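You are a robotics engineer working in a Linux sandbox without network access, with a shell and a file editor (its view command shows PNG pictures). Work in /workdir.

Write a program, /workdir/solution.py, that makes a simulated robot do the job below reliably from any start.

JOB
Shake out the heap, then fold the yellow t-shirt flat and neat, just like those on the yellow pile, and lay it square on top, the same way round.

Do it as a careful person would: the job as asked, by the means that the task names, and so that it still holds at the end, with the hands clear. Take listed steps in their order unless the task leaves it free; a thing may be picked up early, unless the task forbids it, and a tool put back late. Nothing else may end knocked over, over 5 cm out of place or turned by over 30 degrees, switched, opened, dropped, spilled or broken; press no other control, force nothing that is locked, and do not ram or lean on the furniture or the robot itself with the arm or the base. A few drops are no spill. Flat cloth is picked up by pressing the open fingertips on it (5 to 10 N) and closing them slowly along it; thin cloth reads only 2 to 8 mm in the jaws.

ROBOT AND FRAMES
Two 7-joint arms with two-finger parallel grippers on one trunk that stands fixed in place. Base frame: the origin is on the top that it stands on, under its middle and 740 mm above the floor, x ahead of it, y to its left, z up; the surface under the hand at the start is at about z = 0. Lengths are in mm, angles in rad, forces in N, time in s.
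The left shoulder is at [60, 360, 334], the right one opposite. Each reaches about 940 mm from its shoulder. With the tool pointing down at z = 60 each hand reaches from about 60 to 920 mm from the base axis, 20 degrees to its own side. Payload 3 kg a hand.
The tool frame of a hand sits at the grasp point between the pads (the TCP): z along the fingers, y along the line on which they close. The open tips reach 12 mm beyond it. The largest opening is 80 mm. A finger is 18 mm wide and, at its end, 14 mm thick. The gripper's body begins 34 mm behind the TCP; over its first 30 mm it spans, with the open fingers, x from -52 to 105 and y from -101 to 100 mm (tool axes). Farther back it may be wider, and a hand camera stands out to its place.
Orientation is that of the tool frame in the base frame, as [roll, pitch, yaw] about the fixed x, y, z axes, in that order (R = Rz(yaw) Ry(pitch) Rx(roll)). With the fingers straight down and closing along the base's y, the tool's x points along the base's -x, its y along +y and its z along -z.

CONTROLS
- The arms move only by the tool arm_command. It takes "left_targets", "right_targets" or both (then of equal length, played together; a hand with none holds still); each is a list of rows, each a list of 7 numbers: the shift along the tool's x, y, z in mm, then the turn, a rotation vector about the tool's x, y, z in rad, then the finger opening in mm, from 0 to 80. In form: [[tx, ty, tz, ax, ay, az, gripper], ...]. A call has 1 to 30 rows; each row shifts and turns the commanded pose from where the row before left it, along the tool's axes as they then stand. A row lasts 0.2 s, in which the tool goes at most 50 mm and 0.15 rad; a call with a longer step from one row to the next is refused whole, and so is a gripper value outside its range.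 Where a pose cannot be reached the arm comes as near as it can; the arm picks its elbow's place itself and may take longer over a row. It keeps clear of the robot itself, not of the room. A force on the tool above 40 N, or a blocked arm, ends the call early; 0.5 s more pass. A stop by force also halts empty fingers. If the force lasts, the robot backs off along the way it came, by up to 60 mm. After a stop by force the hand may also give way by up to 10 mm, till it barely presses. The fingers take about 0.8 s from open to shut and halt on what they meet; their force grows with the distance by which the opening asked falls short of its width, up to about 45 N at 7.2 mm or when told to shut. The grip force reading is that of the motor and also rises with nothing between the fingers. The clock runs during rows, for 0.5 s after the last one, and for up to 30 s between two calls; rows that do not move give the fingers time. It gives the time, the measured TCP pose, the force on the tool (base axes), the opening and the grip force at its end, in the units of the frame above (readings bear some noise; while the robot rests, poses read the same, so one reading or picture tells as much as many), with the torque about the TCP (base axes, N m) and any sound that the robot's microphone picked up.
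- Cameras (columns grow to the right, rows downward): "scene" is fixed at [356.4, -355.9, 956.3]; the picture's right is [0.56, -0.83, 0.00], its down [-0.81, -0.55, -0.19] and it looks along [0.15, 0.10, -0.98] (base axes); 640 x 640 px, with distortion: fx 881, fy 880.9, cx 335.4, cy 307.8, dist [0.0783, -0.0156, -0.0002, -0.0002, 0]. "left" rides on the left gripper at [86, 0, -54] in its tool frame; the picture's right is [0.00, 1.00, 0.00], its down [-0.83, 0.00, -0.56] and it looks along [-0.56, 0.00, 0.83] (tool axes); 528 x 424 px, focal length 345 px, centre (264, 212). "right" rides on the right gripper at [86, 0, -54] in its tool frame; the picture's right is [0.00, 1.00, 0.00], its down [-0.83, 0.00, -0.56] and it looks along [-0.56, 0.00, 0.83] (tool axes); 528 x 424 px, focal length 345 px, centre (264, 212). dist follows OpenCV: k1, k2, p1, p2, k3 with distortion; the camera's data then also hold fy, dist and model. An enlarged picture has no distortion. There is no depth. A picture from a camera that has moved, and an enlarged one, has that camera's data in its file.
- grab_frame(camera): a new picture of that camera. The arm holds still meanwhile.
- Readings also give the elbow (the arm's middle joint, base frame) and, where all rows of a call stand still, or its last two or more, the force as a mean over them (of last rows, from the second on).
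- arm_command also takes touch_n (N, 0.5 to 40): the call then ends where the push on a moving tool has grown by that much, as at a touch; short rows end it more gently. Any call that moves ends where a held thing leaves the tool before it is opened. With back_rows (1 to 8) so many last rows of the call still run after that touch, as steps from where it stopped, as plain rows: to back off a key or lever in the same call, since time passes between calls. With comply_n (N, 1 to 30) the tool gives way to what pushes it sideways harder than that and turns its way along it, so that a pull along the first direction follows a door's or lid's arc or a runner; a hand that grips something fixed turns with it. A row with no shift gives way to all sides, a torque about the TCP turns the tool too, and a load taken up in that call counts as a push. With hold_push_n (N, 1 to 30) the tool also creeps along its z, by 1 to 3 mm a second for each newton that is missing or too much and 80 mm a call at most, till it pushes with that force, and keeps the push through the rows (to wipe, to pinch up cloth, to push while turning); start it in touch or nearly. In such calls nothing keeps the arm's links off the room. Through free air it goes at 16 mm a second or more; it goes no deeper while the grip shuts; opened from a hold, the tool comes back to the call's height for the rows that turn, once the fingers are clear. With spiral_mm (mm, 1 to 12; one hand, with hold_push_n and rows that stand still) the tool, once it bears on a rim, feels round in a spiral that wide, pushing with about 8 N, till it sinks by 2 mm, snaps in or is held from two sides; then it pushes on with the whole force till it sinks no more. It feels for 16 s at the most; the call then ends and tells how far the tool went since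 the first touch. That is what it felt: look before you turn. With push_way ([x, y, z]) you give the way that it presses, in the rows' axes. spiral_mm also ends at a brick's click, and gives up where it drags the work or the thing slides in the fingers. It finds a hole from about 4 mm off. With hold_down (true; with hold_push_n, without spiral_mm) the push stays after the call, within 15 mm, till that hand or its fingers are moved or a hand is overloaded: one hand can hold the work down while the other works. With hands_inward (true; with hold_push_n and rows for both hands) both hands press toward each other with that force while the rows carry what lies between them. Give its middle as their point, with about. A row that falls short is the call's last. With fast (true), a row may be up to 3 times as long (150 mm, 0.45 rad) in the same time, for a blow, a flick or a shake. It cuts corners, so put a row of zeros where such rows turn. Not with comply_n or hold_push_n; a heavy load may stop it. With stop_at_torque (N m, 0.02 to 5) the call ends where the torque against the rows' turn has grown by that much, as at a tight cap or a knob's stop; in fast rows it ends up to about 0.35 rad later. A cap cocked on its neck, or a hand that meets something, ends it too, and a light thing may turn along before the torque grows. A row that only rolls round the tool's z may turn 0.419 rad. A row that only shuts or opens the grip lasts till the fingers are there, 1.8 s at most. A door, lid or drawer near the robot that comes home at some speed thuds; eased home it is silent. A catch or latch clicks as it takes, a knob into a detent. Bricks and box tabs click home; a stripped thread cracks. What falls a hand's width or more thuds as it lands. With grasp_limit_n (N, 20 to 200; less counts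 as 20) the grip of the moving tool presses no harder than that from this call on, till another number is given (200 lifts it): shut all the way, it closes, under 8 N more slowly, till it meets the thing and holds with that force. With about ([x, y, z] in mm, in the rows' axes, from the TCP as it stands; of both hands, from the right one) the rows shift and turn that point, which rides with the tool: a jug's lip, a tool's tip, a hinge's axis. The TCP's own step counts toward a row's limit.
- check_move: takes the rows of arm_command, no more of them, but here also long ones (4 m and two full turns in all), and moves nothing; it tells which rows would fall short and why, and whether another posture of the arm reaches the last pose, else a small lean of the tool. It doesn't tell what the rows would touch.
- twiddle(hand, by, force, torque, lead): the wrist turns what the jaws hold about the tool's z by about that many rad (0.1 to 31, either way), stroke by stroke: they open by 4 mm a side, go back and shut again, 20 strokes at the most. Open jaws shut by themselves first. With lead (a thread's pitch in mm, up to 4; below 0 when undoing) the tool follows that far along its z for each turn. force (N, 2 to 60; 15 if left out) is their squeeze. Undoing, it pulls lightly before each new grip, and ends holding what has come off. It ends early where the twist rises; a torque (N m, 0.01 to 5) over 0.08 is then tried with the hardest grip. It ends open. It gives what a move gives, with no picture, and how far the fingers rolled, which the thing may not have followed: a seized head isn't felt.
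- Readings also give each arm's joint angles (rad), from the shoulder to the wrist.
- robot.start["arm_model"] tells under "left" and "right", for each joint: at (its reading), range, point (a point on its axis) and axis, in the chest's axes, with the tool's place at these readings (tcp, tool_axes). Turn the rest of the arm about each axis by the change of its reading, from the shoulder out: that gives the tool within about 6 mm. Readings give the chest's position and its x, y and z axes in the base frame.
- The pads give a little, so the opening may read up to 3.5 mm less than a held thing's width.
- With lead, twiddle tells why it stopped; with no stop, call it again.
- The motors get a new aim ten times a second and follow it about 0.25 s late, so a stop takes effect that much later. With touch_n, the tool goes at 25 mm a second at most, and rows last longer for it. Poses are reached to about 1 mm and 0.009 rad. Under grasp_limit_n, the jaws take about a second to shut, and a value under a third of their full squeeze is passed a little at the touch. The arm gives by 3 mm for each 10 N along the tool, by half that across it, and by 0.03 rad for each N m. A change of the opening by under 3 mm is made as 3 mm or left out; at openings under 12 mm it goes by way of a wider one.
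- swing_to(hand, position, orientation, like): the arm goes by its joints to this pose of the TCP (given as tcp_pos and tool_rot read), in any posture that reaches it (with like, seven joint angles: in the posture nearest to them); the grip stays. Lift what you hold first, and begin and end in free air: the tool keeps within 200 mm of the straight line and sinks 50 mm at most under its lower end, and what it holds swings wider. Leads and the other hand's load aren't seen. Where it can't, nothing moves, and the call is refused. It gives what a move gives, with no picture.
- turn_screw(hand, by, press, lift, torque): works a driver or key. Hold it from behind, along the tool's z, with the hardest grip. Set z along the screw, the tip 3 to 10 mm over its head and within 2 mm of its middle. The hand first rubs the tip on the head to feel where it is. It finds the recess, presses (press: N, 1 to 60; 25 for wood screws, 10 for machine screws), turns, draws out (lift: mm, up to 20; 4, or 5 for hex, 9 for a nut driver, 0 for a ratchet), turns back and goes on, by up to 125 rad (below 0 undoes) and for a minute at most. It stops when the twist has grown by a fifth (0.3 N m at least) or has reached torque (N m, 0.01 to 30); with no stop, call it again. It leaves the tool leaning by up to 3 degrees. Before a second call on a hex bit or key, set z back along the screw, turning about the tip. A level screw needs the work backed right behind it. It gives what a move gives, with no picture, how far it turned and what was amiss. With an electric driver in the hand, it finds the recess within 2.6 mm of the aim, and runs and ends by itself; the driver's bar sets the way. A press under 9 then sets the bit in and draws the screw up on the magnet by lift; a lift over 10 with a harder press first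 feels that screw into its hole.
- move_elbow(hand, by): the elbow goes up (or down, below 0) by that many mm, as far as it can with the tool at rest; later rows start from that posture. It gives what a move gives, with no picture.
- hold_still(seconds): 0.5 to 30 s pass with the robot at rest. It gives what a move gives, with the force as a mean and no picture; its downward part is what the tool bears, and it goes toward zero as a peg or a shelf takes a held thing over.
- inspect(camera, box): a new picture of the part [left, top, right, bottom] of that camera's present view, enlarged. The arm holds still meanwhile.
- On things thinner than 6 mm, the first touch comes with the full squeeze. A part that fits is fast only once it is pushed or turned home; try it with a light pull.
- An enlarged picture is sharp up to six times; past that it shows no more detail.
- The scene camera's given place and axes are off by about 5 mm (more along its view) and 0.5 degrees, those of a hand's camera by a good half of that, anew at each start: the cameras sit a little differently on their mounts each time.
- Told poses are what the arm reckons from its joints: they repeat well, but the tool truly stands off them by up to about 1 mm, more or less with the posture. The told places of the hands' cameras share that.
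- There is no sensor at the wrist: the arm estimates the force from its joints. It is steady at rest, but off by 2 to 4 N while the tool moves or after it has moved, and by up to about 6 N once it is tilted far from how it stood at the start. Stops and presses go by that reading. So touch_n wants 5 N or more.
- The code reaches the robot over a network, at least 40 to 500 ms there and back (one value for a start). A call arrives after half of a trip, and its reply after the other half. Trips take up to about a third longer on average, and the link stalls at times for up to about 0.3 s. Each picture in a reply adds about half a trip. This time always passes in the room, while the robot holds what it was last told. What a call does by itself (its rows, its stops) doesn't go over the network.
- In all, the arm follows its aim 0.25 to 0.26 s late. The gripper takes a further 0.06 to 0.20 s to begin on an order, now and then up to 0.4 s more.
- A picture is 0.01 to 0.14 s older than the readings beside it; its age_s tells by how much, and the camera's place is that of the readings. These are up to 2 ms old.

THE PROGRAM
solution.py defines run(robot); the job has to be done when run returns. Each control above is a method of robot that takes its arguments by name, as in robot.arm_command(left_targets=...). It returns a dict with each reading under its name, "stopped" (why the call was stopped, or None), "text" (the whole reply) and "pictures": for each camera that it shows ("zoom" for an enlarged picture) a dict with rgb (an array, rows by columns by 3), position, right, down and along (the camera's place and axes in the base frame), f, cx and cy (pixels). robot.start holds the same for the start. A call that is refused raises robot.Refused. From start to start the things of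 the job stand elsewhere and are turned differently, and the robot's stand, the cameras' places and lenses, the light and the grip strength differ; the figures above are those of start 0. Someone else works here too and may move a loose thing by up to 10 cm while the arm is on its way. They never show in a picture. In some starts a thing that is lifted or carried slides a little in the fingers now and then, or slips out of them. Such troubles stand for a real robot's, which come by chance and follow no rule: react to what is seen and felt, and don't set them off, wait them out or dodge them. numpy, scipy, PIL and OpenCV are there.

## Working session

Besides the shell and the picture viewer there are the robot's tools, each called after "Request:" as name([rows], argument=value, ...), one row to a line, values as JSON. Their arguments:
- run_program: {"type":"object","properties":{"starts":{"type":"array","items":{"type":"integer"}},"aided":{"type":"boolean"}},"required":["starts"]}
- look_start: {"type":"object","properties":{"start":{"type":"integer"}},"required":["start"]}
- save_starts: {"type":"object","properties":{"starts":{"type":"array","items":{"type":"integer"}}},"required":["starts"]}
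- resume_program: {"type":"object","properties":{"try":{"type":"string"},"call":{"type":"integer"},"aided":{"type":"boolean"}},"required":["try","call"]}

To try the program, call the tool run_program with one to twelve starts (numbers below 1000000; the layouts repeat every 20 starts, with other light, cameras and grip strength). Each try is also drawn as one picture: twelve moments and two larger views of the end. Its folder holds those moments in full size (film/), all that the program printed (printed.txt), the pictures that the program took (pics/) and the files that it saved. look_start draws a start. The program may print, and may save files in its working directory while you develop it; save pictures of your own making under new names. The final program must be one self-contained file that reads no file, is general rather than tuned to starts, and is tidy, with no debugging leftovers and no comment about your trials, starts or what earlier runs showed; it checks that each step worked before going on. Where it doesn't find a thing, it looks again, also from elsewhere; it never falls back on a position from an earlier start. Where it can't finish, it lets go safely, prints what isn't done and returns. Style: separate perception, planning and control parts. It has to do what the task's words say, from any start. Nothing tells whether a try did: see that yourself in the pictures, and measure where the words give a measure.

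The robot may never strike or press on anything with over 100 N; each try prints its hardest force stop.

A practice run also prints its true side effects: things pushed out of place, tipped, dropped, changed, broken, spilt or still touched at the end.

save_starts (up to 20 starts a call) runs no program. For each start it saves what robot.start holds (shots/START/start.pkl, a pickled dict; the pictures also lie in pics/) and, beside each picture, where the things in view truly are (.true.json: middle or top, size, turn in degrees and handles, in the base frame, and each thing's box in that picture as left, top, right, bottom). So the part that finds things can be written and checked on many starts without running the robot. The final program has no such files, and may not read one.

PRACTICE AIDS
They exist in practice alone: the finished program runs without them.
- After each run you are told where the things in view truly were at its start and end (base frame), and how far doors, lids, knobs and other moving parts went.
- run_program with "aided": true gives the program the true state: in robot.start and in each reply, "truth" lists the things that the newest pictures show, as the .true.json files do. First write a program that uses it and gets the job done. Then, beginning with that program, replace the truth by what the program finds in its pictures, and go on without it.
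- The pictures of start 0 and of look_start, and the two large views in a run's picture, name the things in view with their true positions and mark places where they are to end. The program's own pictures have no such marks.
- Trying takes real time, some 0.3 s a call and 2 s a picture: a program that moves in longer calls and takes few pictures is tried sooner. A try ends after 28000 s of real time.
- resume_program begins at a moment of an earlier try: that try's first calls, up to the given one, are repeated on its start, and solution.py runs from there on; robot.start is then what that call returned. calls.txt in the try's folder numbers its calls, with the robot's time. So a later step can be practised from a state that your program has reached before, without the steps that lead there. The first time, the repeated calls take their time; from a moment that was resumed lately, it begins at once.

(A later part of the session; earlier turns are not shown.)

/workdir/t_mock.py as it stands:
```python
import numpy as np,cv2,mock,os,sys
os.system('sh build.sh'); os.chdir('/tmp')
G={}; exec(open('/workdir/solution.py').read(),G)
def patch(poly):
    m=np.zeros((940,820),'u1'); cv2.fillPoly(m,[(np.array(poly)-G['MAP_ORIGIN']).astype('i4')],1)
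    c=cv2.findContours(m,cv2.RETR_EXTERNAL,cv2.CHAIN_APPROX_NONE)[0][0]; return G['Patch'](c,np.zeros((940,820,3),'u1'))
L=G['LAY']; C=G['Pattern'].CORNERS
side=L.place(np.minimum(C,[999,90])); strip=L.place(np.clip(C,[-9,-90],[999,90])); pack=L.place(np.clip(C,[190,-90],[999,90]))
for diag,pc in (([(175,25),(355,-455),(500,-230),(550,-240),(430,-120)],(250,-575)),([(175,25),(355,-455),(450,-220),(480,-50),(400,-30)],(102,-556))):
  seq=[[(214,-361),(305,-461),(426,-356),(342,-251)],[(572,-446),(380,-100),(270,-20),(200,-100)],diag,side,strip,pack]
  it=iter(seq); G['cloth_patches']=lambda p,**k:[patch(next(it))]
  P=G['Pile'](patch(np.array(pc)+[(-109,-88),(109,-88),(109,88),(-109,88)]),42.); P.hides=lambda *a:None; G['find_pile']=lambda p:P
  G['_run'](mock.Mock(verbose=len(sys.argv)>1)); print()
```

```bash
cd /workdir && wc -l src/*.py mock.py t_mock.py && cat build.sh && cat src/a_control.py
```

```text
  154 src/a_control.py
   77 src/b2_shirt.py
  102 src/b_see.py
  172 src/c_plan.py
  242 src/d_job.py
   30 src/dev.py
   39 mock.py
   13 t_mock.py
  829 total
cd /workdir; cat src/a_control.py src/b_see.py src/b2_shirt.py src/c_plan.py src/d_job.py $1 src/dev.py > solution.py
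from itertools import product

import cv2
import numpy as np
from scipy.optimize import minimize
from scipy.spatial.transform import Rotation

HANDS = ("left", "right")
SHOULDER = {"left": np.array([60.0, 360.0, 334.0]), "right": np.array([60.0, -360.0, 334.0])}
FINGERS_DOWN = np.diag([-1.0, 1.0, -1.0])


class Setback(Exception):
    """A step did not work; the hands let go and the shirt is looked at anew."""


def norm(v):
    return np.linalg.norm(v, axis=-1)


def unit(v):
    v = np.asarray(v, float)
    return v / np.maximum(norm(v), 1e-9)[..., None]


def heading(v):
    return float(np.degrees(np.arctan2(v[1], v[0])))


def direction(degrees):
    return np.array([np.cos(np.radians(degrees)), np.sin(np.radians(degrees))])


def left_of(v):
    return np.array([-v[1], v[0]])


def turning(degrees):
    return np.column_stack([direction(degrees), direction(degrees + 90)])


def wrap(degrees, period=360.0):
    return (degrees + period / 2) % period - period / 2


def pose(xy, z, yaw, pitch=0.0, roll=0.0):
    """A hand's pose. With all angles 0 the fingers point down, close along y and the camera is on
    the -x side; pitch leans the fingers toward the camera's side, roll toward the hand's left."""
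    return np.array([xy[0], xy[1], z, yaw, pitch, roll], float)


def moved(p, x=0.0, y=0.0, z=0.0):
    return p + [x, y, z, 0, 0, 0]


def tool_axes(p):
    return Rotation.from_euler("ZYX", p[..., 3:], degrees=True).as_matrix() @ FINGERS_DOWN


def table_height(p):
    """The height of the TCP at which the fingertips, leaning as in this pose, meet the bare table."""
    lean = np.radians(p[4])
    return 12.3 * np.cos(lean) + 9 * abs(np.sin(lean))


class Arms:
    """Moves the hands through poses and keeps their last readings."""

    def __init__(self, robot):
        self.robot = robot
        self.readings = robot.start
        self.opening = {h: 80.0 if self.width(h) > 20 else 0.0 for h in HANDS}
        self.angles = {h: np.zeros(3) for h in HANDS}
        self._read_angles()

    def _read_angles(self):
        for hand in HANDS:
            axes = Rotation.from_euler("xyz", self.readings[hand + "_tool_rot"]).as_matrix()
            angles = Rotation.from_matrix(axes @ FINGERS_DOWN).as_euler("ZYX", degrees=True)
            angles[0] = self.angles[hand][0] + wrap(angles[0] - self.angles[hand][0])
            self.angles[hand] = angles

    def width(self, hand):
        return self.readings[hand + "_gripper_width"]

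    def pose(self, hand):
        return np.array([*self.readings[hand + "_tcp_pos"], *self.angles[hand]])

    def poses(self, hands=HANDS):
        return {h: self.pose(h) for h in hands}

    def _send(self, rows, **options):
        self.readings = self.robot.arm_command(**{h + "_targets": r for h, r in rows.items()}, **options)
        for hand in rows:
            self.opening[hand] = rows[hand][-1][6]
        if self.readings["stopped"]:
            self._read_angles()
            raise Setback(self.readings["stopped"])

    def play(self, tracks, openings):
        """Runs the hands along tracks, which hold one pose for each row."""
        for first in range(0, len(next(iter(tracks.values()))), 30):
            rows, goals = {}, {}
            for h, track in tracks.items():
                poses = np.vstack([self.pose(h), track[first:first + 30]])
                back = tool_axes(poses[:-1]).transpose(0, 2, 1)
                shifts = (back @ np.diff(poses[:, :3], axis=0)[:, :, None])[:, :, 0]
                turns = Rotation.from_matrix(back @ tool_axes(poses[1:])).as_rotvec()
                rows[h] = np.column_stack([shifts, turns, openings[h][first:first + 30]])
                goals[h], self.angles[h] = poses[-1], poses[-1, 3:]
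            fast = any(norm(r[:, :3]).max() > 49.9 or norm(r[:, 3:6]).max() > 0.149 for r in rows.values())
            self._send({h: r.tolist() for h, r in rows.items()}, **({"fast": True} if fast else {}))
            for h, goal in goals.items():
                off = Rotation.from_euler("xyz", self.readings[h + "_tool_rot"]).inv() * Rotation.from_matrix(tool_axes(goal))
                if norm(self.pose(h)[:3] - goal[:3]) > 15 or off.magnitude() > 0.06:
                    self._read_angles()
                    raise Setback("the %s hand fell short" % h)

    def restore_posture(self, hand, goal, joints):
        """Brings an arm whose elbow has drifted back to these joint angles."""
        if np.abs(np.subtract(self.readings[hand + "_joint angles"], joints)).max() > 0.35:
            try:
                self.readings = self.robot.swing_to(hand=hand, position=goal[:3].tolist(), like=joints,
                                                    orientation=Rotation.from_matrix(tool_axes(goal)).as_euler("xyz").tolist())
            except self.robot.Refused:
                return
            self.angles[hand] = goal[3:]
            self._read_angles()

    def pinch(self, grips, push=6.0):
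        """Presses the open fingertips, which stand just over these poses, on the cloth and closes them along it."""
        def still(opening, lift=0):
            return [0, 0, -lift, 0, 0, 0, opening]

        opening = self.opening[next(iter(grips))]
        self._send({h: [still(opening)] * 5 for h in grips}, hold_push_n=push)
        bare = [h for h in grips if self.pose(h)[2] < table_height(grips[h]) + 1.2]
        pressed = [h for h in grips if h not in bare]
        if bare:
            self._send({h: [still(opening, 3), still(0)] for h in bare})
        if pressed:
            try:
                self._send({h: [still(opening / 2), still(0)] for h in pressed}, hold_push_n=push)
            except Setback:
                self._send({h: [still(0, 1), still(0)] for h in pressed})
        self.check_hold(grips)

    def check_hold(self, hands):
        for hand in hands:
            if self.width(hand) < 1.0:
                raise Setback("nothing in the %s hand" % hand)

    def picture(self, camera):
        return self.robot.grab_frame(camera=camera)["pictures"][camera]
```

```bash
cd /workdir && cat src/c_plan.py
```

```text
# ---------------------------------------------------------------- planning

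SURVEY = pose((430, -240), 500, 0, 34)
PARK = pose((480, 230), 420, -30)
POSTURES = {"left": [0.3, -0.3, 0.0, 2.15, 0.0, 1.3, -0.2], "right": [0.1, -0.17, 0.1, 1.77, 0.15, 2.1, 0.25]}
# What stands round the free part of the table: x from, x to, y from, y to, height.
SURROUNDINGS = np.array([(740, 900, -900, 400, 900), (528, 740, -175, 250, 40), (542, 740, -175, 250, 80),
                         (557, 740, -175, 250, 130), (575, 740, -175, 250, 270), (105, 370, 28, 260, 28),
                         (-100, 95, 45, 260, 110), (-60, 55, -55, 55, 900), (450, 640, -740, -525, 52),
                         (-60, 135, -440, -280, 400)], float)
# The corners of a hand's body, then its fingertips; and balls (x, y, z, radius) that fill hand and wrist. Tool axes.
HAND_POINTS = np.array([(x, y, z) for z in (-34, -80) for x, y in ((105, 25), (105, -25), (32, 100), (32, -100), (-32, 100),
                                                                    (-32, -100), (-52, 0), (0, 50), (0, -50))]
                       + [(0, 34, 10), (0, -34, 10)], float)
HAND_BALLS = np.array([(0, 0, -260, 42), (0, 0, -207, 45), (0, 0, -160, 47), (0, 0, -115, 42), (0, -68, -66, 30),
                       (0, 0, -66, 40), (0, 68, -66, 30), (82, 0, -56, 24)], float)
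UPPER_ARM, FOREARM = 326.0, 393.0
TRAVEL_HEIGHT = 300.0


def on_tool(poses, points):
    return poses[:, None, :3] + points @ tool_axes(poses).transpose(0, 2, 1)


def arm_shape(hand, poses):
    """For each pose: how far the wrist is from the shoulder, and balls that stand for the arm with its elbow up."""
    shoulder, fingers = SHOULDER[hand], tool_axes(poses)[:, :, 2]
    flange = poses[:, :3] - 207 * fingers
    radial = unit((flange - shoulder) * [1, 1, 0])
    out = unit(radial - (radial * fingers).sum(1)[:, None] * fingers)
    wrist = flange - 88 * out
    span, way = norm(wrist - shoulder)[:, None], unit(wrist - shoulder)
    part = np.clip((UPPER_ARM ** 2 - FOREARM ** 2 + span ** 2) / (2 * span), -UPPER_ARM, UPPER_ARM)
    elbow = shoulder + part * way + np.sqrt(UPPER_ARM ** 2 - part ** 2) * unit([0, 0, 1] - way[:, 2:] * way)
    side = 70 * np.cross([0, 0, 1], radial)
    links = np.concatenate([np.linspace(shoulder - side, shoulder + side, 3, axis=1), np.linspace(shoulder, elbow, 4, axis=1)[:, 1:],
                            np.linspace(elbow, wrist, 6, axis=1)[:, 1:], (wrist + 90 * np.cross(out, fingers))[:, None],
                            on_tool(poses, HAND_BALLS[:, :3])], axis=1)
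    return span[:, 0], links


ARM_RADII = np.array([62] * 6 + [58, 55, 52, 50, 50, 50] + list(HAND_BALLS[:, 3]))


def arm_gap(left, right):
    return (norm(left[..., :, None, :] - right[..., None, :, :]) - ARM_RADII[:, None] - ARM_RADII).min((-1, -2))


class Planner:
    """Chooses hand poses that the arms reach and that keep clear of the room and of each other.
    A strain is how much of a safety margin a pose uses up; at 1 nothing of it is left."""

    def __init__(self):
        self.pile = None

    def own_strain(self, hand, poses):
        span, links = arm_shape(hand, poses)
        x, y, z = on_tool(poses, HAND_POINTS).transpose(2, 0, 1)
        boxes = np.vstack([SURROUNDINGS] + ([self.pile.box()] if self.pile else [])).T[:, :, None, None]
        room = np.max([boxes[0] - x, x - boxes[1], boxes[2] - y, y - boxes[3], z - boxes[4]], axis=0).min((0, 2))
        room = np.minimum(room, z[:, :-2].min(1))
        return np.maximum(0, np.column_stack([(275 - span) / 45, (span - 675) / 32, (12 - room) / 13])), links

    @staticmethod
    def pair_strain(left, right):
        return np.maximum(0, (50 - arm_gap(left, right)) / 45)

    def pinches(self, wishes):
        """Grips for wishes (point, heading to close along, liked yaw or None) by hand; and their cost."""
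        best = {}
        for hand, (point, closing, liked) in wishes.items():
            bearing = heading(point - SHOULDER[hand][:2])
            poses, costs = [], []
            for swerve, half_turn, pitch in product(range(-75, 91, 15), (0, 180), range(-36, 37, 6)):
                yaw = bearing + wrap(closing - 90 + swerve + half_turn - bearing)
                if abs(yaw - bearing) < 153:
                    p = pose(point + direction(yaw) * 8 * np.sin(np.radians(pitch)), 0, yaw, pitch)
                    poses.append(moved(p, z=table_height(p) + 2))
                    costs.append(abs(swerve) + 0.5 * abs(pitch) + 0.3 * abs(yaw - (bearing if liked is None else liked)))
            strain, links = self.own_strain(hand, np.array(poses))
            costs = costs + 80 * (strain ** 2).sum(1) + 1000 * (strain.max(1) > 1)
            order = np.argsort(costs)[:50]
            best[hand] = np.array(poses)[order], costs[order], links[order]
        if len(best) == 2:
            strain = self.pair_strain(best["left"][2][:, None], best["right"][2][None])
            costs = best["left"][1][:, None] + best["right"][1] + 80 * strain ** 2 + 1000 * (strain > 1)
            picks = dict(zip(HANDS, np.unravel_index(costs.argmin(), costs.shape)))
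        else:
            picks = {h: 0 for h in best}
        if costs.min() > 1000:
            raise Setback("no way to reach %s" % [np.round(wish[0]).tolist() for wish in wishes.values()])
        return {h: best[h][0][k] for h, k in picks.items()}, costs.min()

    def tracks(self, now, opening, legs):
        """Poses and finger openings, row by row, for legs: poses by hand, with 'speed' in mm/s,
        'rows' at least, 'open' in mm and 'exact' where the hands may not lean to make room."""
        hands = [h for h in HANDS if any(h in leg for leg in legs)]
        track, openings, exact = {h: [now[h]] for h in HANDS}, {h: [opening[h]] for h in hands}, []
        for leg in legs:
            change = {h: leg[h] - track[h][-1] if h in leg else np.zeros(6) for h in HANDS}
            step = leg.get("speed", 240.0) * 0.2
            turn = np.clip(step / 6, 8, 18)
            count = int(np.ceil(max(leg.get("rows", 1), *(max(norm(c[:3]) / step, norm(c[3:]) / turn) for c in change.values()))))
            for h in HANDS:
                track[h] += [track[h][-1] + change[h] * k / count for k in range(1, count + 1)]
            for h in hands:
                openings[h] += [leg["open"] if h in leg and "open" in leg else openings[h][-1]] * count
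            exact += [False] * (count - 1) + [leg.get("exact", False)]
        return self.leant({h: np.array(t[1:]) for h, t in track.items()}, hands, np.array(exact)), {h: o[1:] for h, o in openings.items()}

    def leant(self, track, hands, exact):
        """The tracks of these hands, leant smoothly and no more than reach and room call for."""
        shape = (len(exact), len(hands), 2)
        resting = {h: arm_shape(h, track[h])[1] for h in HANDS if h not in hands}

        def poses(leans):
            return {h: track[h] + np.pad(leans[:, k], ((0, 0), (4, 0))) for k, h in enumerate(hands)}

        def strains(leans):
            own = {h: self.own_strain(h, p) for h, p in poses(leans).items()}
            links = dict(resting, **{h: o[1] for h, o in own.items()})
            return np.column_stack([o[0] for o in own.values()] + [self.pair_strain(links["left"], links["right"])])

        def cost(flat):
            leans = flat.reshape(shape)
            strain = 4000 * (strains(leans) ** 2).sum(1)
            nudges = 0.02 * np.eye(2 * len(hands)).reshape(-1, *shape[1:])
            slope = np.column_stack([(4000 * (strains(leans + n) ** 2).sum(1) - strain) / 0.02 for n in nudges]).reshape(shape)
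            steps = np.diff(leans, axis=0, prepend=0)
            slope += 2 * leans - 2 * 15 * np.diff(steps, axis=0, append=0)
            return strain.sum() + (leans ** 2).sum() + 15 * (steps ** 2).sum(), slope.ravel()

        leans = np.zeros(shape)
        if strains(leans)[~exact].any():
            limits = np.repeat(np.where(exact, 0.0, 55.0), 2 * len(hands))
            leans = minimize(cost, leans.ravel(), jac=True, method="L-BFGS-B", bounds=list(zip(-limits, limits)),
                             options=dict(maxiter=40, ftol=1e-4)).x.reshape(shape)
        worst = strains(leans)
        note('  plan', len(exact), 'strain', worst.max(0), 'at', worst.max(1).argmax(), 'lean', np.abs(leans).max((0, 2)))
        if worst[2:].max(initial=0) > 1.3:
            raise Setback("no room for the arms")
        return poses(leans)

    @staticmethod
    def route(hand, start, goal, **options):
        """Legs that take a hand round its shoulder to a pose, turning early."""
        centre = SHOULDER[hand][:2]
        polar = np.array([[heading(p[:2] - centre), norm(p[:2] - centre)] for p in (start, goal)])
        legs = []
        for share in (1 / 3, 2 / 3, 1):
            bearing, radius = polar[0] + share * (polar[1] - polar[0])
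            p = start + min(1, 1.5 * share) * (goal - start)
            p[:2] = centre + radius * direction(bearing)
            legs.append({hand: p, "speed": 600, **options})
        return legs

    @staticmethod
    def swing(start, goal, **options):
        """Legs that take two hands from one pair of poses to another, turning about their middle."""
        lines = np.array([(pair["left"] - pair["right"])[:2] for pair in (start, goal)])
        axes = [90 + wrap(heading(line) - 90) for line in lines]
        count = 1 + int(abs(axes[1] - axes[0]) / 20)
        legs = []
        for share in np.arange(1, count + 1) / count:
            left, right = (start[h] + share * (goal[h] - start[h]) for h in HANDS)
            half = direction(np.interp(share, (0, 1), axes)) * np.interp(share, (0, 1), norm(lines)) / 2
            middle = (left[:2] + right[:2]) / 2
            left[:2], right[:2] = middle + half, middle - half
            legs.append(dict(left=left, right=right, **options))
        return legs
```

```bash
cd /workdir && cat src/d_job.py src/dev.py
```

```text
LAY = Shirt(None, (440, -358), 124)
FOLD = 92.0
PILE_VIEW = pose((250, -550), 380, 0, 34)


def shaking(leg, stroke, times):
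    low = {h: moved(leg[h], z=-stroke) for h in HANDS if h in leg}
    high = {h: leg[h] for h in low}
    return [dict(low, speed=745), low, dict(high, speed=745), high] * times


def raised(poses, z, **options):
    return dict({h: moved(p, z=z) for h, p in poses.items()}, **options)


class Job:
    def __init__(self, robot):
        self.arms = Arms(robot)
        self.plan = Planner()

    def move(self, *legs):
        self.arms.play(*self.plan.tracks(self.arms.poses(), self.arms.opening, legs))

    def rising(self):
        low = {h: pose(p, TRAVEL_HEIGHT, p[3]) for h, p in self.arms.poses().items() if p[2] < TRAVEL_HEIGHT - 20}
        return ([dict(low, speed=550)] if low else []), dict(self.arms.poses(), **low)

    def view_from(self, place):
        legs, now = self.rising()
        for hand, goal in (("left", PARK), ("right", place)):
            if norm(now[hand] - goal) > 8:
                legs += self.plan.route(hand, now[hand], goal, open=80)
        self.move(*legs, dict(right=place, exact=True))
        self.arms.restore_posture("left", PARK, POSTURES["left"])
        if place is SURVEY:
            self.arms.restore_posture("right", SURVEY, POSTURES["right"])
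        return self.arms.picture("right")

    def survey(self, name=''):
        picture = self.view_from(SURVEY)
        patches = cloth_patches(picture, without=self.plan.pile.hides(picture, 4.0))
        if not patches:
            raise Setback("no shirt in view")
        cloth = max(patches, key=lambda p: p.area)
        note('look', name, 'area', cloth.area, 'red', (red(cloth.view) & (cloth.mask > 0)).sum())
        return cloth

    def look_at_pile(self):
        self.plan.pile = pile = find_pile(self.view_from(PILE_VIEW))
        note('pile', pile.centre, pile.heading, pile.size)

    def take(self, wishes, opening=40.0, push=6.0, over=0.0):
        grips, cost = self.plan.pinches(wishes)
        note('grips', grips, cost)
        legs, now = self.rising()
        for hand in reversed([h for h in HANDS if h in grips]):
            legs += self.plan.route(hand, now[hand], moved(grips[hand], z=TRAVEL_HEIGHT), open=opening)
        self.move(*legs, raised(grips, 90, speed=550), raised(grips, 30 + over, exact=True), raised(grips, 6 + over, exact=True))
        self.arms.pinch(grips, push)
        return grips

    def let_go(self, hands, opening=30.0):
        here = self.arms.poses(hands)
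        self.move(dict(here, open=opening, exact=True), raised(here, 40, exact=True), raised(here, 85))

    @staticmethod
    def tip_wish(cloth, tip, inset=20):
        inward = cloth.inward(tip)
        return tip + inset * inward, heading(inward) + 90, None

    def hang_and_lay(self, wish):
        grips = self.take({"right": wish})
        top = dict(right=pose((340, -130), 640, 35, -10), speed=500)
        end = np.array([560.0, -430.0])
        way = direction(127)
        self.move(raised(grips, 220, speed=400), top, *shaking(top, 145, 2))
        start = pose(end + 500 * way, 530, 35, 0)
        self.move(dict(right=start, speed=300), dict(right=start, rows=2),
                  dict(right=pose(end + 40 * way, 40, 0, 0), speed=300), dict(right=pose(end, 25, 0, 0)))
        self.arms.check_hold(["right"])
        self.let_go(["right"], 40)

    def spread(self, wishes):
        """Lifts by two points, shakes, and lays the cloth down trailing away from the robot."""
        grips = self.take(wishes)
        line = (grips["left"] - grips["right"])[:2]
        axis, span = 90 + wrap(heading(line) - 90), min(norm(line), 485)
        end, out, half = np.array([262.0, -232.0]), direction(23), direction(113) * span / 2
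        yaw = dict(left=np.clip(grips["left"][3] + 113 - axis, -110, -20), right=np.clip(grips["right"][3] + 113 - axis, -70, 110))

        def pair(ahead, z, **options):
            return dict(left=pose(end + ahead * out + half, z, yaw["left"]), right=pose(end + ahead * out - half, z, yaw["right"]), **options)

        top, lifted = pair(150, 450), raised(grips, 180, speed=350)
        self.move(lifted, *self.plan.swing(lifted, top, speed=350), *shaking(top, 120, 2))
        self.move(pair(295, 320), pair(295, 320, rows=2), pair(100, 127), pair(0, 30))
        self.arms.check_hold(HANDS)
        self.let_go(HANDS, 40)

    def line_lay(self, shoulder, hem, hem_across):
        """Hangs the shirt from a line between a shoulder and the hem, and lays it turned over, that side folded on top."""
        axis = 90 + wrap(heading(shoulder - hem) - 90)
        grips = self.take(dict(left=(shoulder, axis + 90, axis - 180), right=(hem, axis + 90, axis - 180)))
        yaw = {h: grips[h][3] + LAY.angle - axis for h in HANDS}
        span = np.clip(norm(shoulder - hem), 325, 370) + (0, 4)[VAR % 2]
        note('line', yaw, norm(shoulder - hem))

        def pair(z, left, right, roll=0.0, **options):
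            along = np.sqrt(span ** 2 - (left - right) ** 2)
            return dict(left=pose(LAY.place((15 + along, left)), z, yaw["left"], 0, roll * np.cos(np.radians(yaw["left"] - LAY.angle + 180))),
                        right=pose(LAY.place((15, right)), z, yaw["right"]), **options)

        top, lifted = pair(530, -110, -110), raised(grips, 180, speed=350)
        self.move(lifted, *self.plan.swing(lifted, top, speed=350), *shaking(top, 120, 2))
        self.move(pair(400, -285, -165), pair(400, -285, -165, rows=3), pair(355, -280, -165), pair(305, -225, -160), pair(245, -160, hem_across - 245))
        self.arms.picture("left")
        self.move(pair(125, -35, hem_across - 128, 10), pair(50, FOLD - 40, hem_across - 40, 18), pair(24, FOLD, hem_across, 18, speed=150))
        self.arms.check_hold(HANDS)
        self.let_go(HANDS)

    def fold_over(self, wishes, hinge, across, opening=40.0, land=24):
        """Turns what the hands pinch over a line, given by a point and the way from it to the grips."""
        grips = self.take(wishes, opening)
        radius = {h: (grips[h][:2] - hinge) @ across for h in HANDS}
        legs = []
        for a in np.radians([15, 30, 45, 60, 75, 90, 105, 120, 135, 150, 162, 172, 180]):
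            leg = {}
            for h in HANDS:
                r = radius[h] - 9 * a / np.pi
                p = leg[h] = grips[h].copy()
                p[:2] += across * (r * np.cos(a) - radius[h])
                p[2] += 0.88 * r * np.sin(a) + (land - 14) * a / np.pi
                p[4] *= max(0, 1 - a / 1.5)
            legs.append(dict(leg, speed=260))
        self.move(*legs, dict(legs[-1]))
        self.arms.check_hold(HANDS)
        self.let_go(HANDS)

    def carry(self, packet, angle):
        u = direction(angle)
        along = (packet.outline - packet.centre) @ u
        across = (packet.outline - packet.centre) @ left_of(u)
        middle = (across[along < -40].max() + across[along < -40].min()) / 2
        edge = along[abs(across - middle) < 12].min()
        note('packet', along.max() - edge, across.max() - across.min())
        point = packet.centre + u * (edge + 14) + left_of(u) * middle
        grip = self.take({"right": (point, angle, angle - 90)}, 60, 8, 6)["right"]
        L = 200
        self.move(dict(left=pose((420, 170), 330, -90, -30), speed=400))
        legs = [dict(right=moved(grip, *(u * L * (1 - np.cos(a))), L * np.sin(a))) for a in np.radians([20, 45, 70, 90])]
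        self.move(*legs, raised(legs[-1], 60), dict(right=pose((400, -200), 280, 180), speed=150), dict(right=pose((400, -200), 280, 180), rows=3))
        self.arms.picture("left")
        end = np.array([420., -350.])
        p = lambda s, z, roll=0, **o: dict(right=pose(end + (0, s), z, 160 if s < 100 else 180, 0, roll), **o)
        p = lambda s, z, roll=0, **o: dict(right=pose(end + direction(70) * s, z, 160, 0, roll), **o)
        self.move(p(L + 10, L + 50), p(L + 10, L + 50, rows=3), p(L - 20, L + 5, speed=150), p(L * .45, L * .62, -15, speed=150), p(20, 55, -22, speed=150), p(0, 32, -22, speed=100))
        self.let_go(["right"], 40)
        self.survey('carried')

    def run(self):
        global VAR
        VAR = int(abs(self.arms.pose('left')[0]) * 10) % 6
        note('variant', VAR)
        self.move(dict({h: moved(p, z=max(0, 370 - p[2])) for h, p in self.arms.poses().items()}, speed=500))
        self.look_at_pile()
        for attempt in range(2):
            try:
                return self.attempt()
            except Setback as e:
                note('SETBACK', str(e)[:120])
                self.let_go(HANDS, 40)

    def open_out(self):
        cloth = self.survey('heap')
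        hull = cv2.convexHull(cloth.outline.astype("f4"))
        def merit(p):
            try:
                return cloth.fill(p) * 200 + self.plan.pinches({"right": self.tip_wish(cloth, p)})[1] * 0.5
            except Setback:
                return np.inf
        tip = min(cv2.approxPolyDP(hull, 6, True)[:, 0], key=merit)
        for k in range(7):
            self.hang_and_lay(self.tip_wish(cloth, tip))
            cloth = self.survey('cone')
            apex = cloth.extreme(direction(-55))
            tip = cloth.farthest_from(apex)
            length = norm(tip - apex)
            note('length', length, apex, tip)
            if length < 455:
                continue
            self.spread({"left": self.tip_wish(cloth, tip), "right": self.tip_wish(cloth, apex)})
            cloth = self.survey('diag')
            tip, corner = (cloth.extreme(direction(a)) for a in (113, -67))
            angle = heading(tip - corner) - 52
            guess = Shirt(cloth, corner - turning(angle) @ (0, -150), angle)
            part = Pattern.FAR_PART & (Pattern.POINTS[:, 0] > 5)
            shirt = find_shirt(cloth, guess, part, 50, 16)
            note('diag fit', shirt.origin, shirt.angle, shirt.quality(part), 'guess', guess.origin, guess.angle, 'third', cloth.extreme(direction(23)))
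            if shirt.quality(part) > 0.5:
                return shirt, corner + 22 * cloth.inward(corner)
        raise Setback("not opened")

    def attempt(self):
        shirt, hem = self.open_out()
        cloth = shirt.patch
        face_up = (red(cloth.view) & (cloth.mask > 0)).sum() > 300
        hem_across = 135
        for k in range(5):
            self.line_lay(shirt.place((shirt.edge(-FOLD, 1) - 16, -FOLD)), hem, hem_across)
            cloth = self.survey('line')
            shirt = find_shirt(cloth, LAY, Pattern.FAR_PART)
            face_up = not face_up or (red(cloth.view) & (cloth.mask > 0)).sum() > 100
            note('fit', shirt.origin, shirt.angle, shirt.quality(Pattern.FAR_PART), 'face up', face_up)
            if shirt.quality(Pattern.FAR_PART) < 0.35:
                raise Setback('not flat')
            if k and not face_up:
                break
            hem, hem_across = shirt.place((shirt.edge(-FOLD, -1) + 16, -FOLD)), FOLD
        rim = shirt.local(cloth.outline)
        near = [rim[abs(rim[:, 0] - a) < 15, 1].max() for a in (40, 120, 200, 280, 350)]
        note('near edge', near)
        line = np.clip((np.mean(near) - 184 - FOLD) / 2, -100, -80)
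        axes = turning(shirt.angle)
        corner = cloth.extreme(axes @ unit((-1, -1))) + axes @ (15, 14)
        tip = cloth.extreme(axes @ unit((0.35, -1))) + axes @ (-12, 14)
        self.fold_over(dict(left=(tip, shirt.angle + 90, shirt.angle - 180), right=(corner, shirt.angle + 90, shirt.angle - 180)), shirt.place((0, line)), direction(shirt.angle - 90))
        cloth = self.survey('strip')
        rim = shirt.local(cloth.outline)
        note('strip', [(rim[abs(rim[:, 0] - a) < 15, 1].min(), rim[abs(rim[:, 0] - a) < 15, 1].max()) for a in (40, 120, 200, 280, 350)], rim[:, 0].min(), rim[:, 0].max())
        far_corner = cloth.extreme(axes @ (-1, -1)) + axes @ (14, 16)
        near_corner = cloth.extreme(axes @ (-1, 1)) + axes @ (14, -16)
        top = rim[:, 0].max()
        self.fold_over(dict(left=(far_corner, shirt.angle, shirt.angle - 270), right=(near_corner, shirt.angle, shirt.angle - 90)),
                       shirt.place((top - 210, 0)), -direction(shirt.angle), land=30)
        packet = self.survey('packet')
        self.carry(packet, shirt.angle)


def run(robot):
    Job(robot).run()


import time as _t, json as _j, traceback as _tb
_log=open('log.txt','w')
def _f(x):
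    if isinstance(x,dict): return '{'+' '.join(f'{k}:{_f(v)}' for k,v in x.items())+'}'
    if isinstance(x,(list,tuple,np.ndarray)): return '['+' '.join(_f(v) for v in x)+']'
    if isinstance(x,(float,np.floating)): return '%.0f'%x if abs(x)>=20 else '%.2f'%x
    return str(x)
def note(*a):
    _log.write(' '.join(_f(x) for x in a)+'\n'); _log.flush()
class _Spy:
    def __init__(s,r): s._r=r; s.start=r.start; s.Refused=r.Refused; s.n=0; s.t0=_t.time()
    def __getattr__(s,name):
        def call(**kw):
            r=getattr(s._r,name)(**kw); s.n+=1
            if 'left_tcp_pos' in r:
                hs=[h for h in HANDS if h+'_targets' in kw] or HANDS
                note(' #%d t=%.1f/%d'%(s.n,r['t'],_t.time()-s.t0),'PUSH' if 'hold_push_n' in kw else '' if name=='arm_command' else name,*[f"{h[0]}{_f(r[h+'_tcp_pos'])} w{r[h+'_gripper_width']} F{np.round(r[h+'_ft_force']).astype(int).tolist()} q3={r[h+'_joint angles'][2]:.1f} e{_f(r[h+'_elbow'])}" for h in hs],(r['stopped'] or '')[:110],*[l[:200] for l in r['text'].split('\n') if 'out of reach' in l or 'sound' in l or 'heard' in l])
            elif 'truth' in r:
                T=r['truth']; T=T['things'] if isinstance(T,dict) else T
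                for t in T:
                    if t['name']=='yellow t-shirt': note(' #%d TRUE'%s.n,kw.get('camera'),t.get('own_corners'),t.get('neck'),t.get('lies_open'),t.get('top_z'),'box',t.get('corners'))
            return r
        return call
_run=run
def run(robot):
    try: _run(_Spy(robot))
    except Exception as e:
        note('EXC',_tb.format_exc()[-600:]); print('EXC',repr(e)[:150])
```

```bash
cd /workdir && cat src/b_see.py src/b2_shirt.py
```

```text
# ---------------------------------------------------------------- perception

MAP_X, MAP_Y = (-60, 760), (-780, 160)


def project(picture, points):
    d = np.asarray(points, float) - picture["position"]
    depth = np.maximum(d @ picture["along"], 1e-6)
    return (picture["cx"] + picture["f"] * (d @ picture["right"]) / depth,
            picture["cy"] + picture["f"] * (d @ picture["down"]) / depth)


def plan_view(picture, z):
    """The picture laid out on the plane at height z: one pixel a millimetre, column = x, row = y."""
    x, y = np.meshgrid(np.arange(*MAP_X), np.arange(*MAP_Y))
    u, v = project(picture, np.dstack([x, y, np.full(x.shape, z)]))
    return cv2.remap(np.ascontiguousarray(picture["rgb"]), u.astype("f4"), v.astype("f4"), cv2.INTER_LINEAR)


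MAP_ORIGIN = np.array([MAP_X[0], MAP_Y[0]], float)


def disc(radius):
    return cv2.getStructuringElement(cv2.MORPH_ELLIPSE, (2 * radius + 1, 2 * radius + 1))


def yellow(rgb):
    r, g, b = cv2.split(cv2.GaussianBlur(rgb, (0, 0), 0.8).astype("f4") + 1)
    return ((np.minimum(r, g) - b) / np.maximum(r, g) > 0.3) & (r > 0.9 * g) & (g > 18)


def red(rgb):
    r, g, b = cv2.split(cv2.GaussianBlur(rgb, (0, 0), 1.0).astype("f4") + 1)
    return (r > 1.7 * g) & (r > 1.7 * b) & (r > 35)


class Patch:
    """A connected piece of yellow cloth in a plan view."""

    def __init__(self, contour, view):
        self.outline = contour[:, 0] + MAP_ORIGIN
        self.mask = np.zeros(view.shape[:2], "u1")
        cv2.drawContours(self.mask, [contour], 0, 1, -1)
        self.area = float(self.mask.sum())
        self.centre = np.argwhere(self.mask).mean(0)[::-1] + MAP_ORIGIN
        self.view = view
        tangent = np.roll(self.outline, 7, 0) - np.roll(self.outline, -7, 0)
        self.rim = self.outline[::3]
        self.normals = (tangent[:, ::-1] * [1, -1] / np.maximum(np.linalg.norm(tangent, axis=1), 1)[:, None])[::3]

    def inward(self, point, radius=40):
        """The direction from an outline point into the cloth."""
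        inside = np.argwhere(self.mask)[:, ::-1] + MAP_ORIGIN - point
        return unit(inside[np.linalg.norm(inside, axis=1) < radius].mean(0))

    def fill(self, point, radius=40):
        inside = np.argwhere(self.mask)[:, ::-1] + MAP_ORIGIN - point
        return (np.linalg.norm(inside, axis=1) < radius).sum() / (np.pi * radius ** 2)

    def farthest_from(self, point):
        return self.outline[np.linalg.norm(self.outline - point, axis=1).argmax()]

    def extreme(self, way):
        return self.outline[(self.outline @ way).argmax()]


def cloth_patches(picture, z=4.0, without=None):
    view = plan_view(picture, z)
    mask = (yellow(view) | red(view)).astype("u1")
    if without is not None:
        mask[without > 0] = 0
    mask = cv2.morphologyEx(cv2.morphologyEx(mask, cv2.MORPH_CLOSE, disc(2)), cv2.MORPH_OPEN, disc(3))
    contours, _ = cv2.findContours(mask, cv2.RETR_EXTERNAL, cv2.CHAIN_APPROX_NONE)
    return [Patch(c, view) for c in contours if cv2.contourArea(c) > 12000]


class Pile:
    def __init__(self, patch, top):
        (x, y), size, angle = cv2.minAreaRect(patch.outline.astype("f4"))
        self.centre, self.top = np.array([x, y]), top
        self.size = np.sort(size)
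        self.heading = wrap(angle + (0 if size[0] > size[1] else 90), 180)
        self.outline = cv2.convexHull(patch.outline.astype("f4"))[:, 0]

    def box(self):
        low, high = self.outline.min(0) - 12, self.outline.max(0) + 12
        return low[0], high[0], low[1], high[1], self.top

    def hides(self, picture, z):
        """What the pile covers of that picture's plan view at height z."""
        eye = picture["position"]
        shadow = [eye[:2] + (self.outline - eye[:2]) * (eye[2] - z) / (eye[2] - h) for h in (0, self.top)]
        mask = np.zeros((MAP_Y[1] - MAP_Y[0], MAP_X[1] - MAP_X[0]), "u1")
        cv2.fillConvexPoly(mask, cv2.convexHull((np.vstack(shadow) - MAP_ORIGIN).astype("i4")), 1)
        return cv2.dilate(mask, disc(7))


def find_pile(picture):
    patches = cloth_patches(picture, 40.0)
    return Pile(max(patches, key=lambda p: (red(p.view) & (p.mask > 0)).sum()), 42.0)


def polyline(corners, step):
    """Evenly spaced points along a line of corners, and the normals to its right."""
    points, normals = [], []
    for a, b in zip(corners[:-1], corners[1:]):
        count = max(1, round(np.linalg.norm(b - a) / step))
        points += [a + (b - a) * (k + 0.5) / count for k in range(count)]
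        normals += [-left_of(unit(b - a))] * count
    return np.array(points), np.array(normals)


class Pattern:
    """The flat shirt: first coordinate from the hem toward the collar, second across."""
    HEM, ARMPIT, CUFF, TIP, NECK = (np.array(p, float) for p in ((0, 150), (233, 152), (220, 192), (309, 247), (405, 50)))
    HALF = np.array([(0, 0), HEM, ARMPIT, CUFF, TIP, NECK, (394, 25), (392, 0)])
    CORNERS = np.vstack([HALF * [1, -1], HALF[-2::-1]])
    POINTS, NORMALS = polyline(CORNERS, 6)
    FAR_PART = POINTS[:, 1] < 60


class Shirt:
    """The pattern laid over a patch of cloth."""

    def __init__(self, patch, origin, angle):
        self.patch, self.origin, self.angle = patch, np.array(origin, float), float(angle)

    def place(self, local):
        return np.asarray(local, float) @ turning(self.angle).T + self.origin

    def local(self, points):
        return (np.asarray(points, float) - self.origin) @ turning(self.angle)

    def gaps(self):
        """For each pattern point, the nearest outline point that faces the same way, and how far off it is."""
        points, normals = self.place(Pattern.POINTS), Pattern.NORMALS @ turning(self.angle).T
        distance = np.linalg.norm(points[:, None] - self.patch.rim, axis=2) + 1000 * (normals @ self.patch.normals.T < 0.8)
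        nearest = distance.argmin(1)
        return self.patch.rim[nearest], distance.min(1)

    def settle(self, part):
        for tolerance in (16, 12, 10, 8, 7, 7):
            points, normals = self.place(Pattern.POINTS), Pattern.NORMALS @ turning(self.angle).T
            targets, gap = self.gaps()
            weight = np.exp(-0.5 * (gap / tolerance) ** 2) * part
            pivot = self.place((200, 0))
            lever = ((points - pivot) * normals[:, ::-1] * [1, -1]).sum(1) / 200
            a = np.column_stack([normals, lever])
            step = np.linalg.solve((a.T * weight) @ a + np.eye(3), (a.T * weight) @ ((targets - points) * normals).sum(1))
            self.angle += np.degrees(step[2] / 200)
            self.origin = pivot + step[:2] - 200 * direction(self.angle)
        self.fit = np.exp(-0.5 * (self.gaps()[1] / 9) ** 2)
        return self

    def edge(self, across, end):
        """Where the cloth really ends toward the collar (end 1) or the hem (end -1), at this distance from the middle."""
        rim = self.local(self.patch.outline)
        along = rim[abs(rim[:, 1] - across) < 5, 0]
        if not len(along):
            raise Setback("the shirt's edge is not where it should be")
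        return end * (end * along).max()

    def quality(self, part):
        return float(self.fit[part].mean())


def find_shirt(patch, guess, part, slack=70, twist=20):
    """The best fit near a guess of that part of the pattern's outline."""
    shirts = []
    for angle in guess.angle + np.arange(-twist, twist + 1, 4):
        pivot = guess.place((200, 0))
        points = (Pattern.POINTS[part] - (200, 0)) @ turning(angle).T + pivot
        i, j = np.nonzero(Pattern.NORMALS[part] @ turning(angle).T @ patch.normals.T > 0.95)
        votes, xs, ys = np.histogram2d(*(patch.rim[j] - points[i]).T, bins=slack // 2, range=[(-slack, slack)] * 2)
        x, y = np.unravel_index(cv2.GaussianBlur(votes, (0, 0), 1.5).argmax(), votes.shape)
        shirts.append(Shirt(patch, pivot + (xs[x] + 2, ys[y] + 2) - 200 * direction(angle), angle).settle(part))
    return max(shirts, key=lambda shirt: shirt.quality(part))
```

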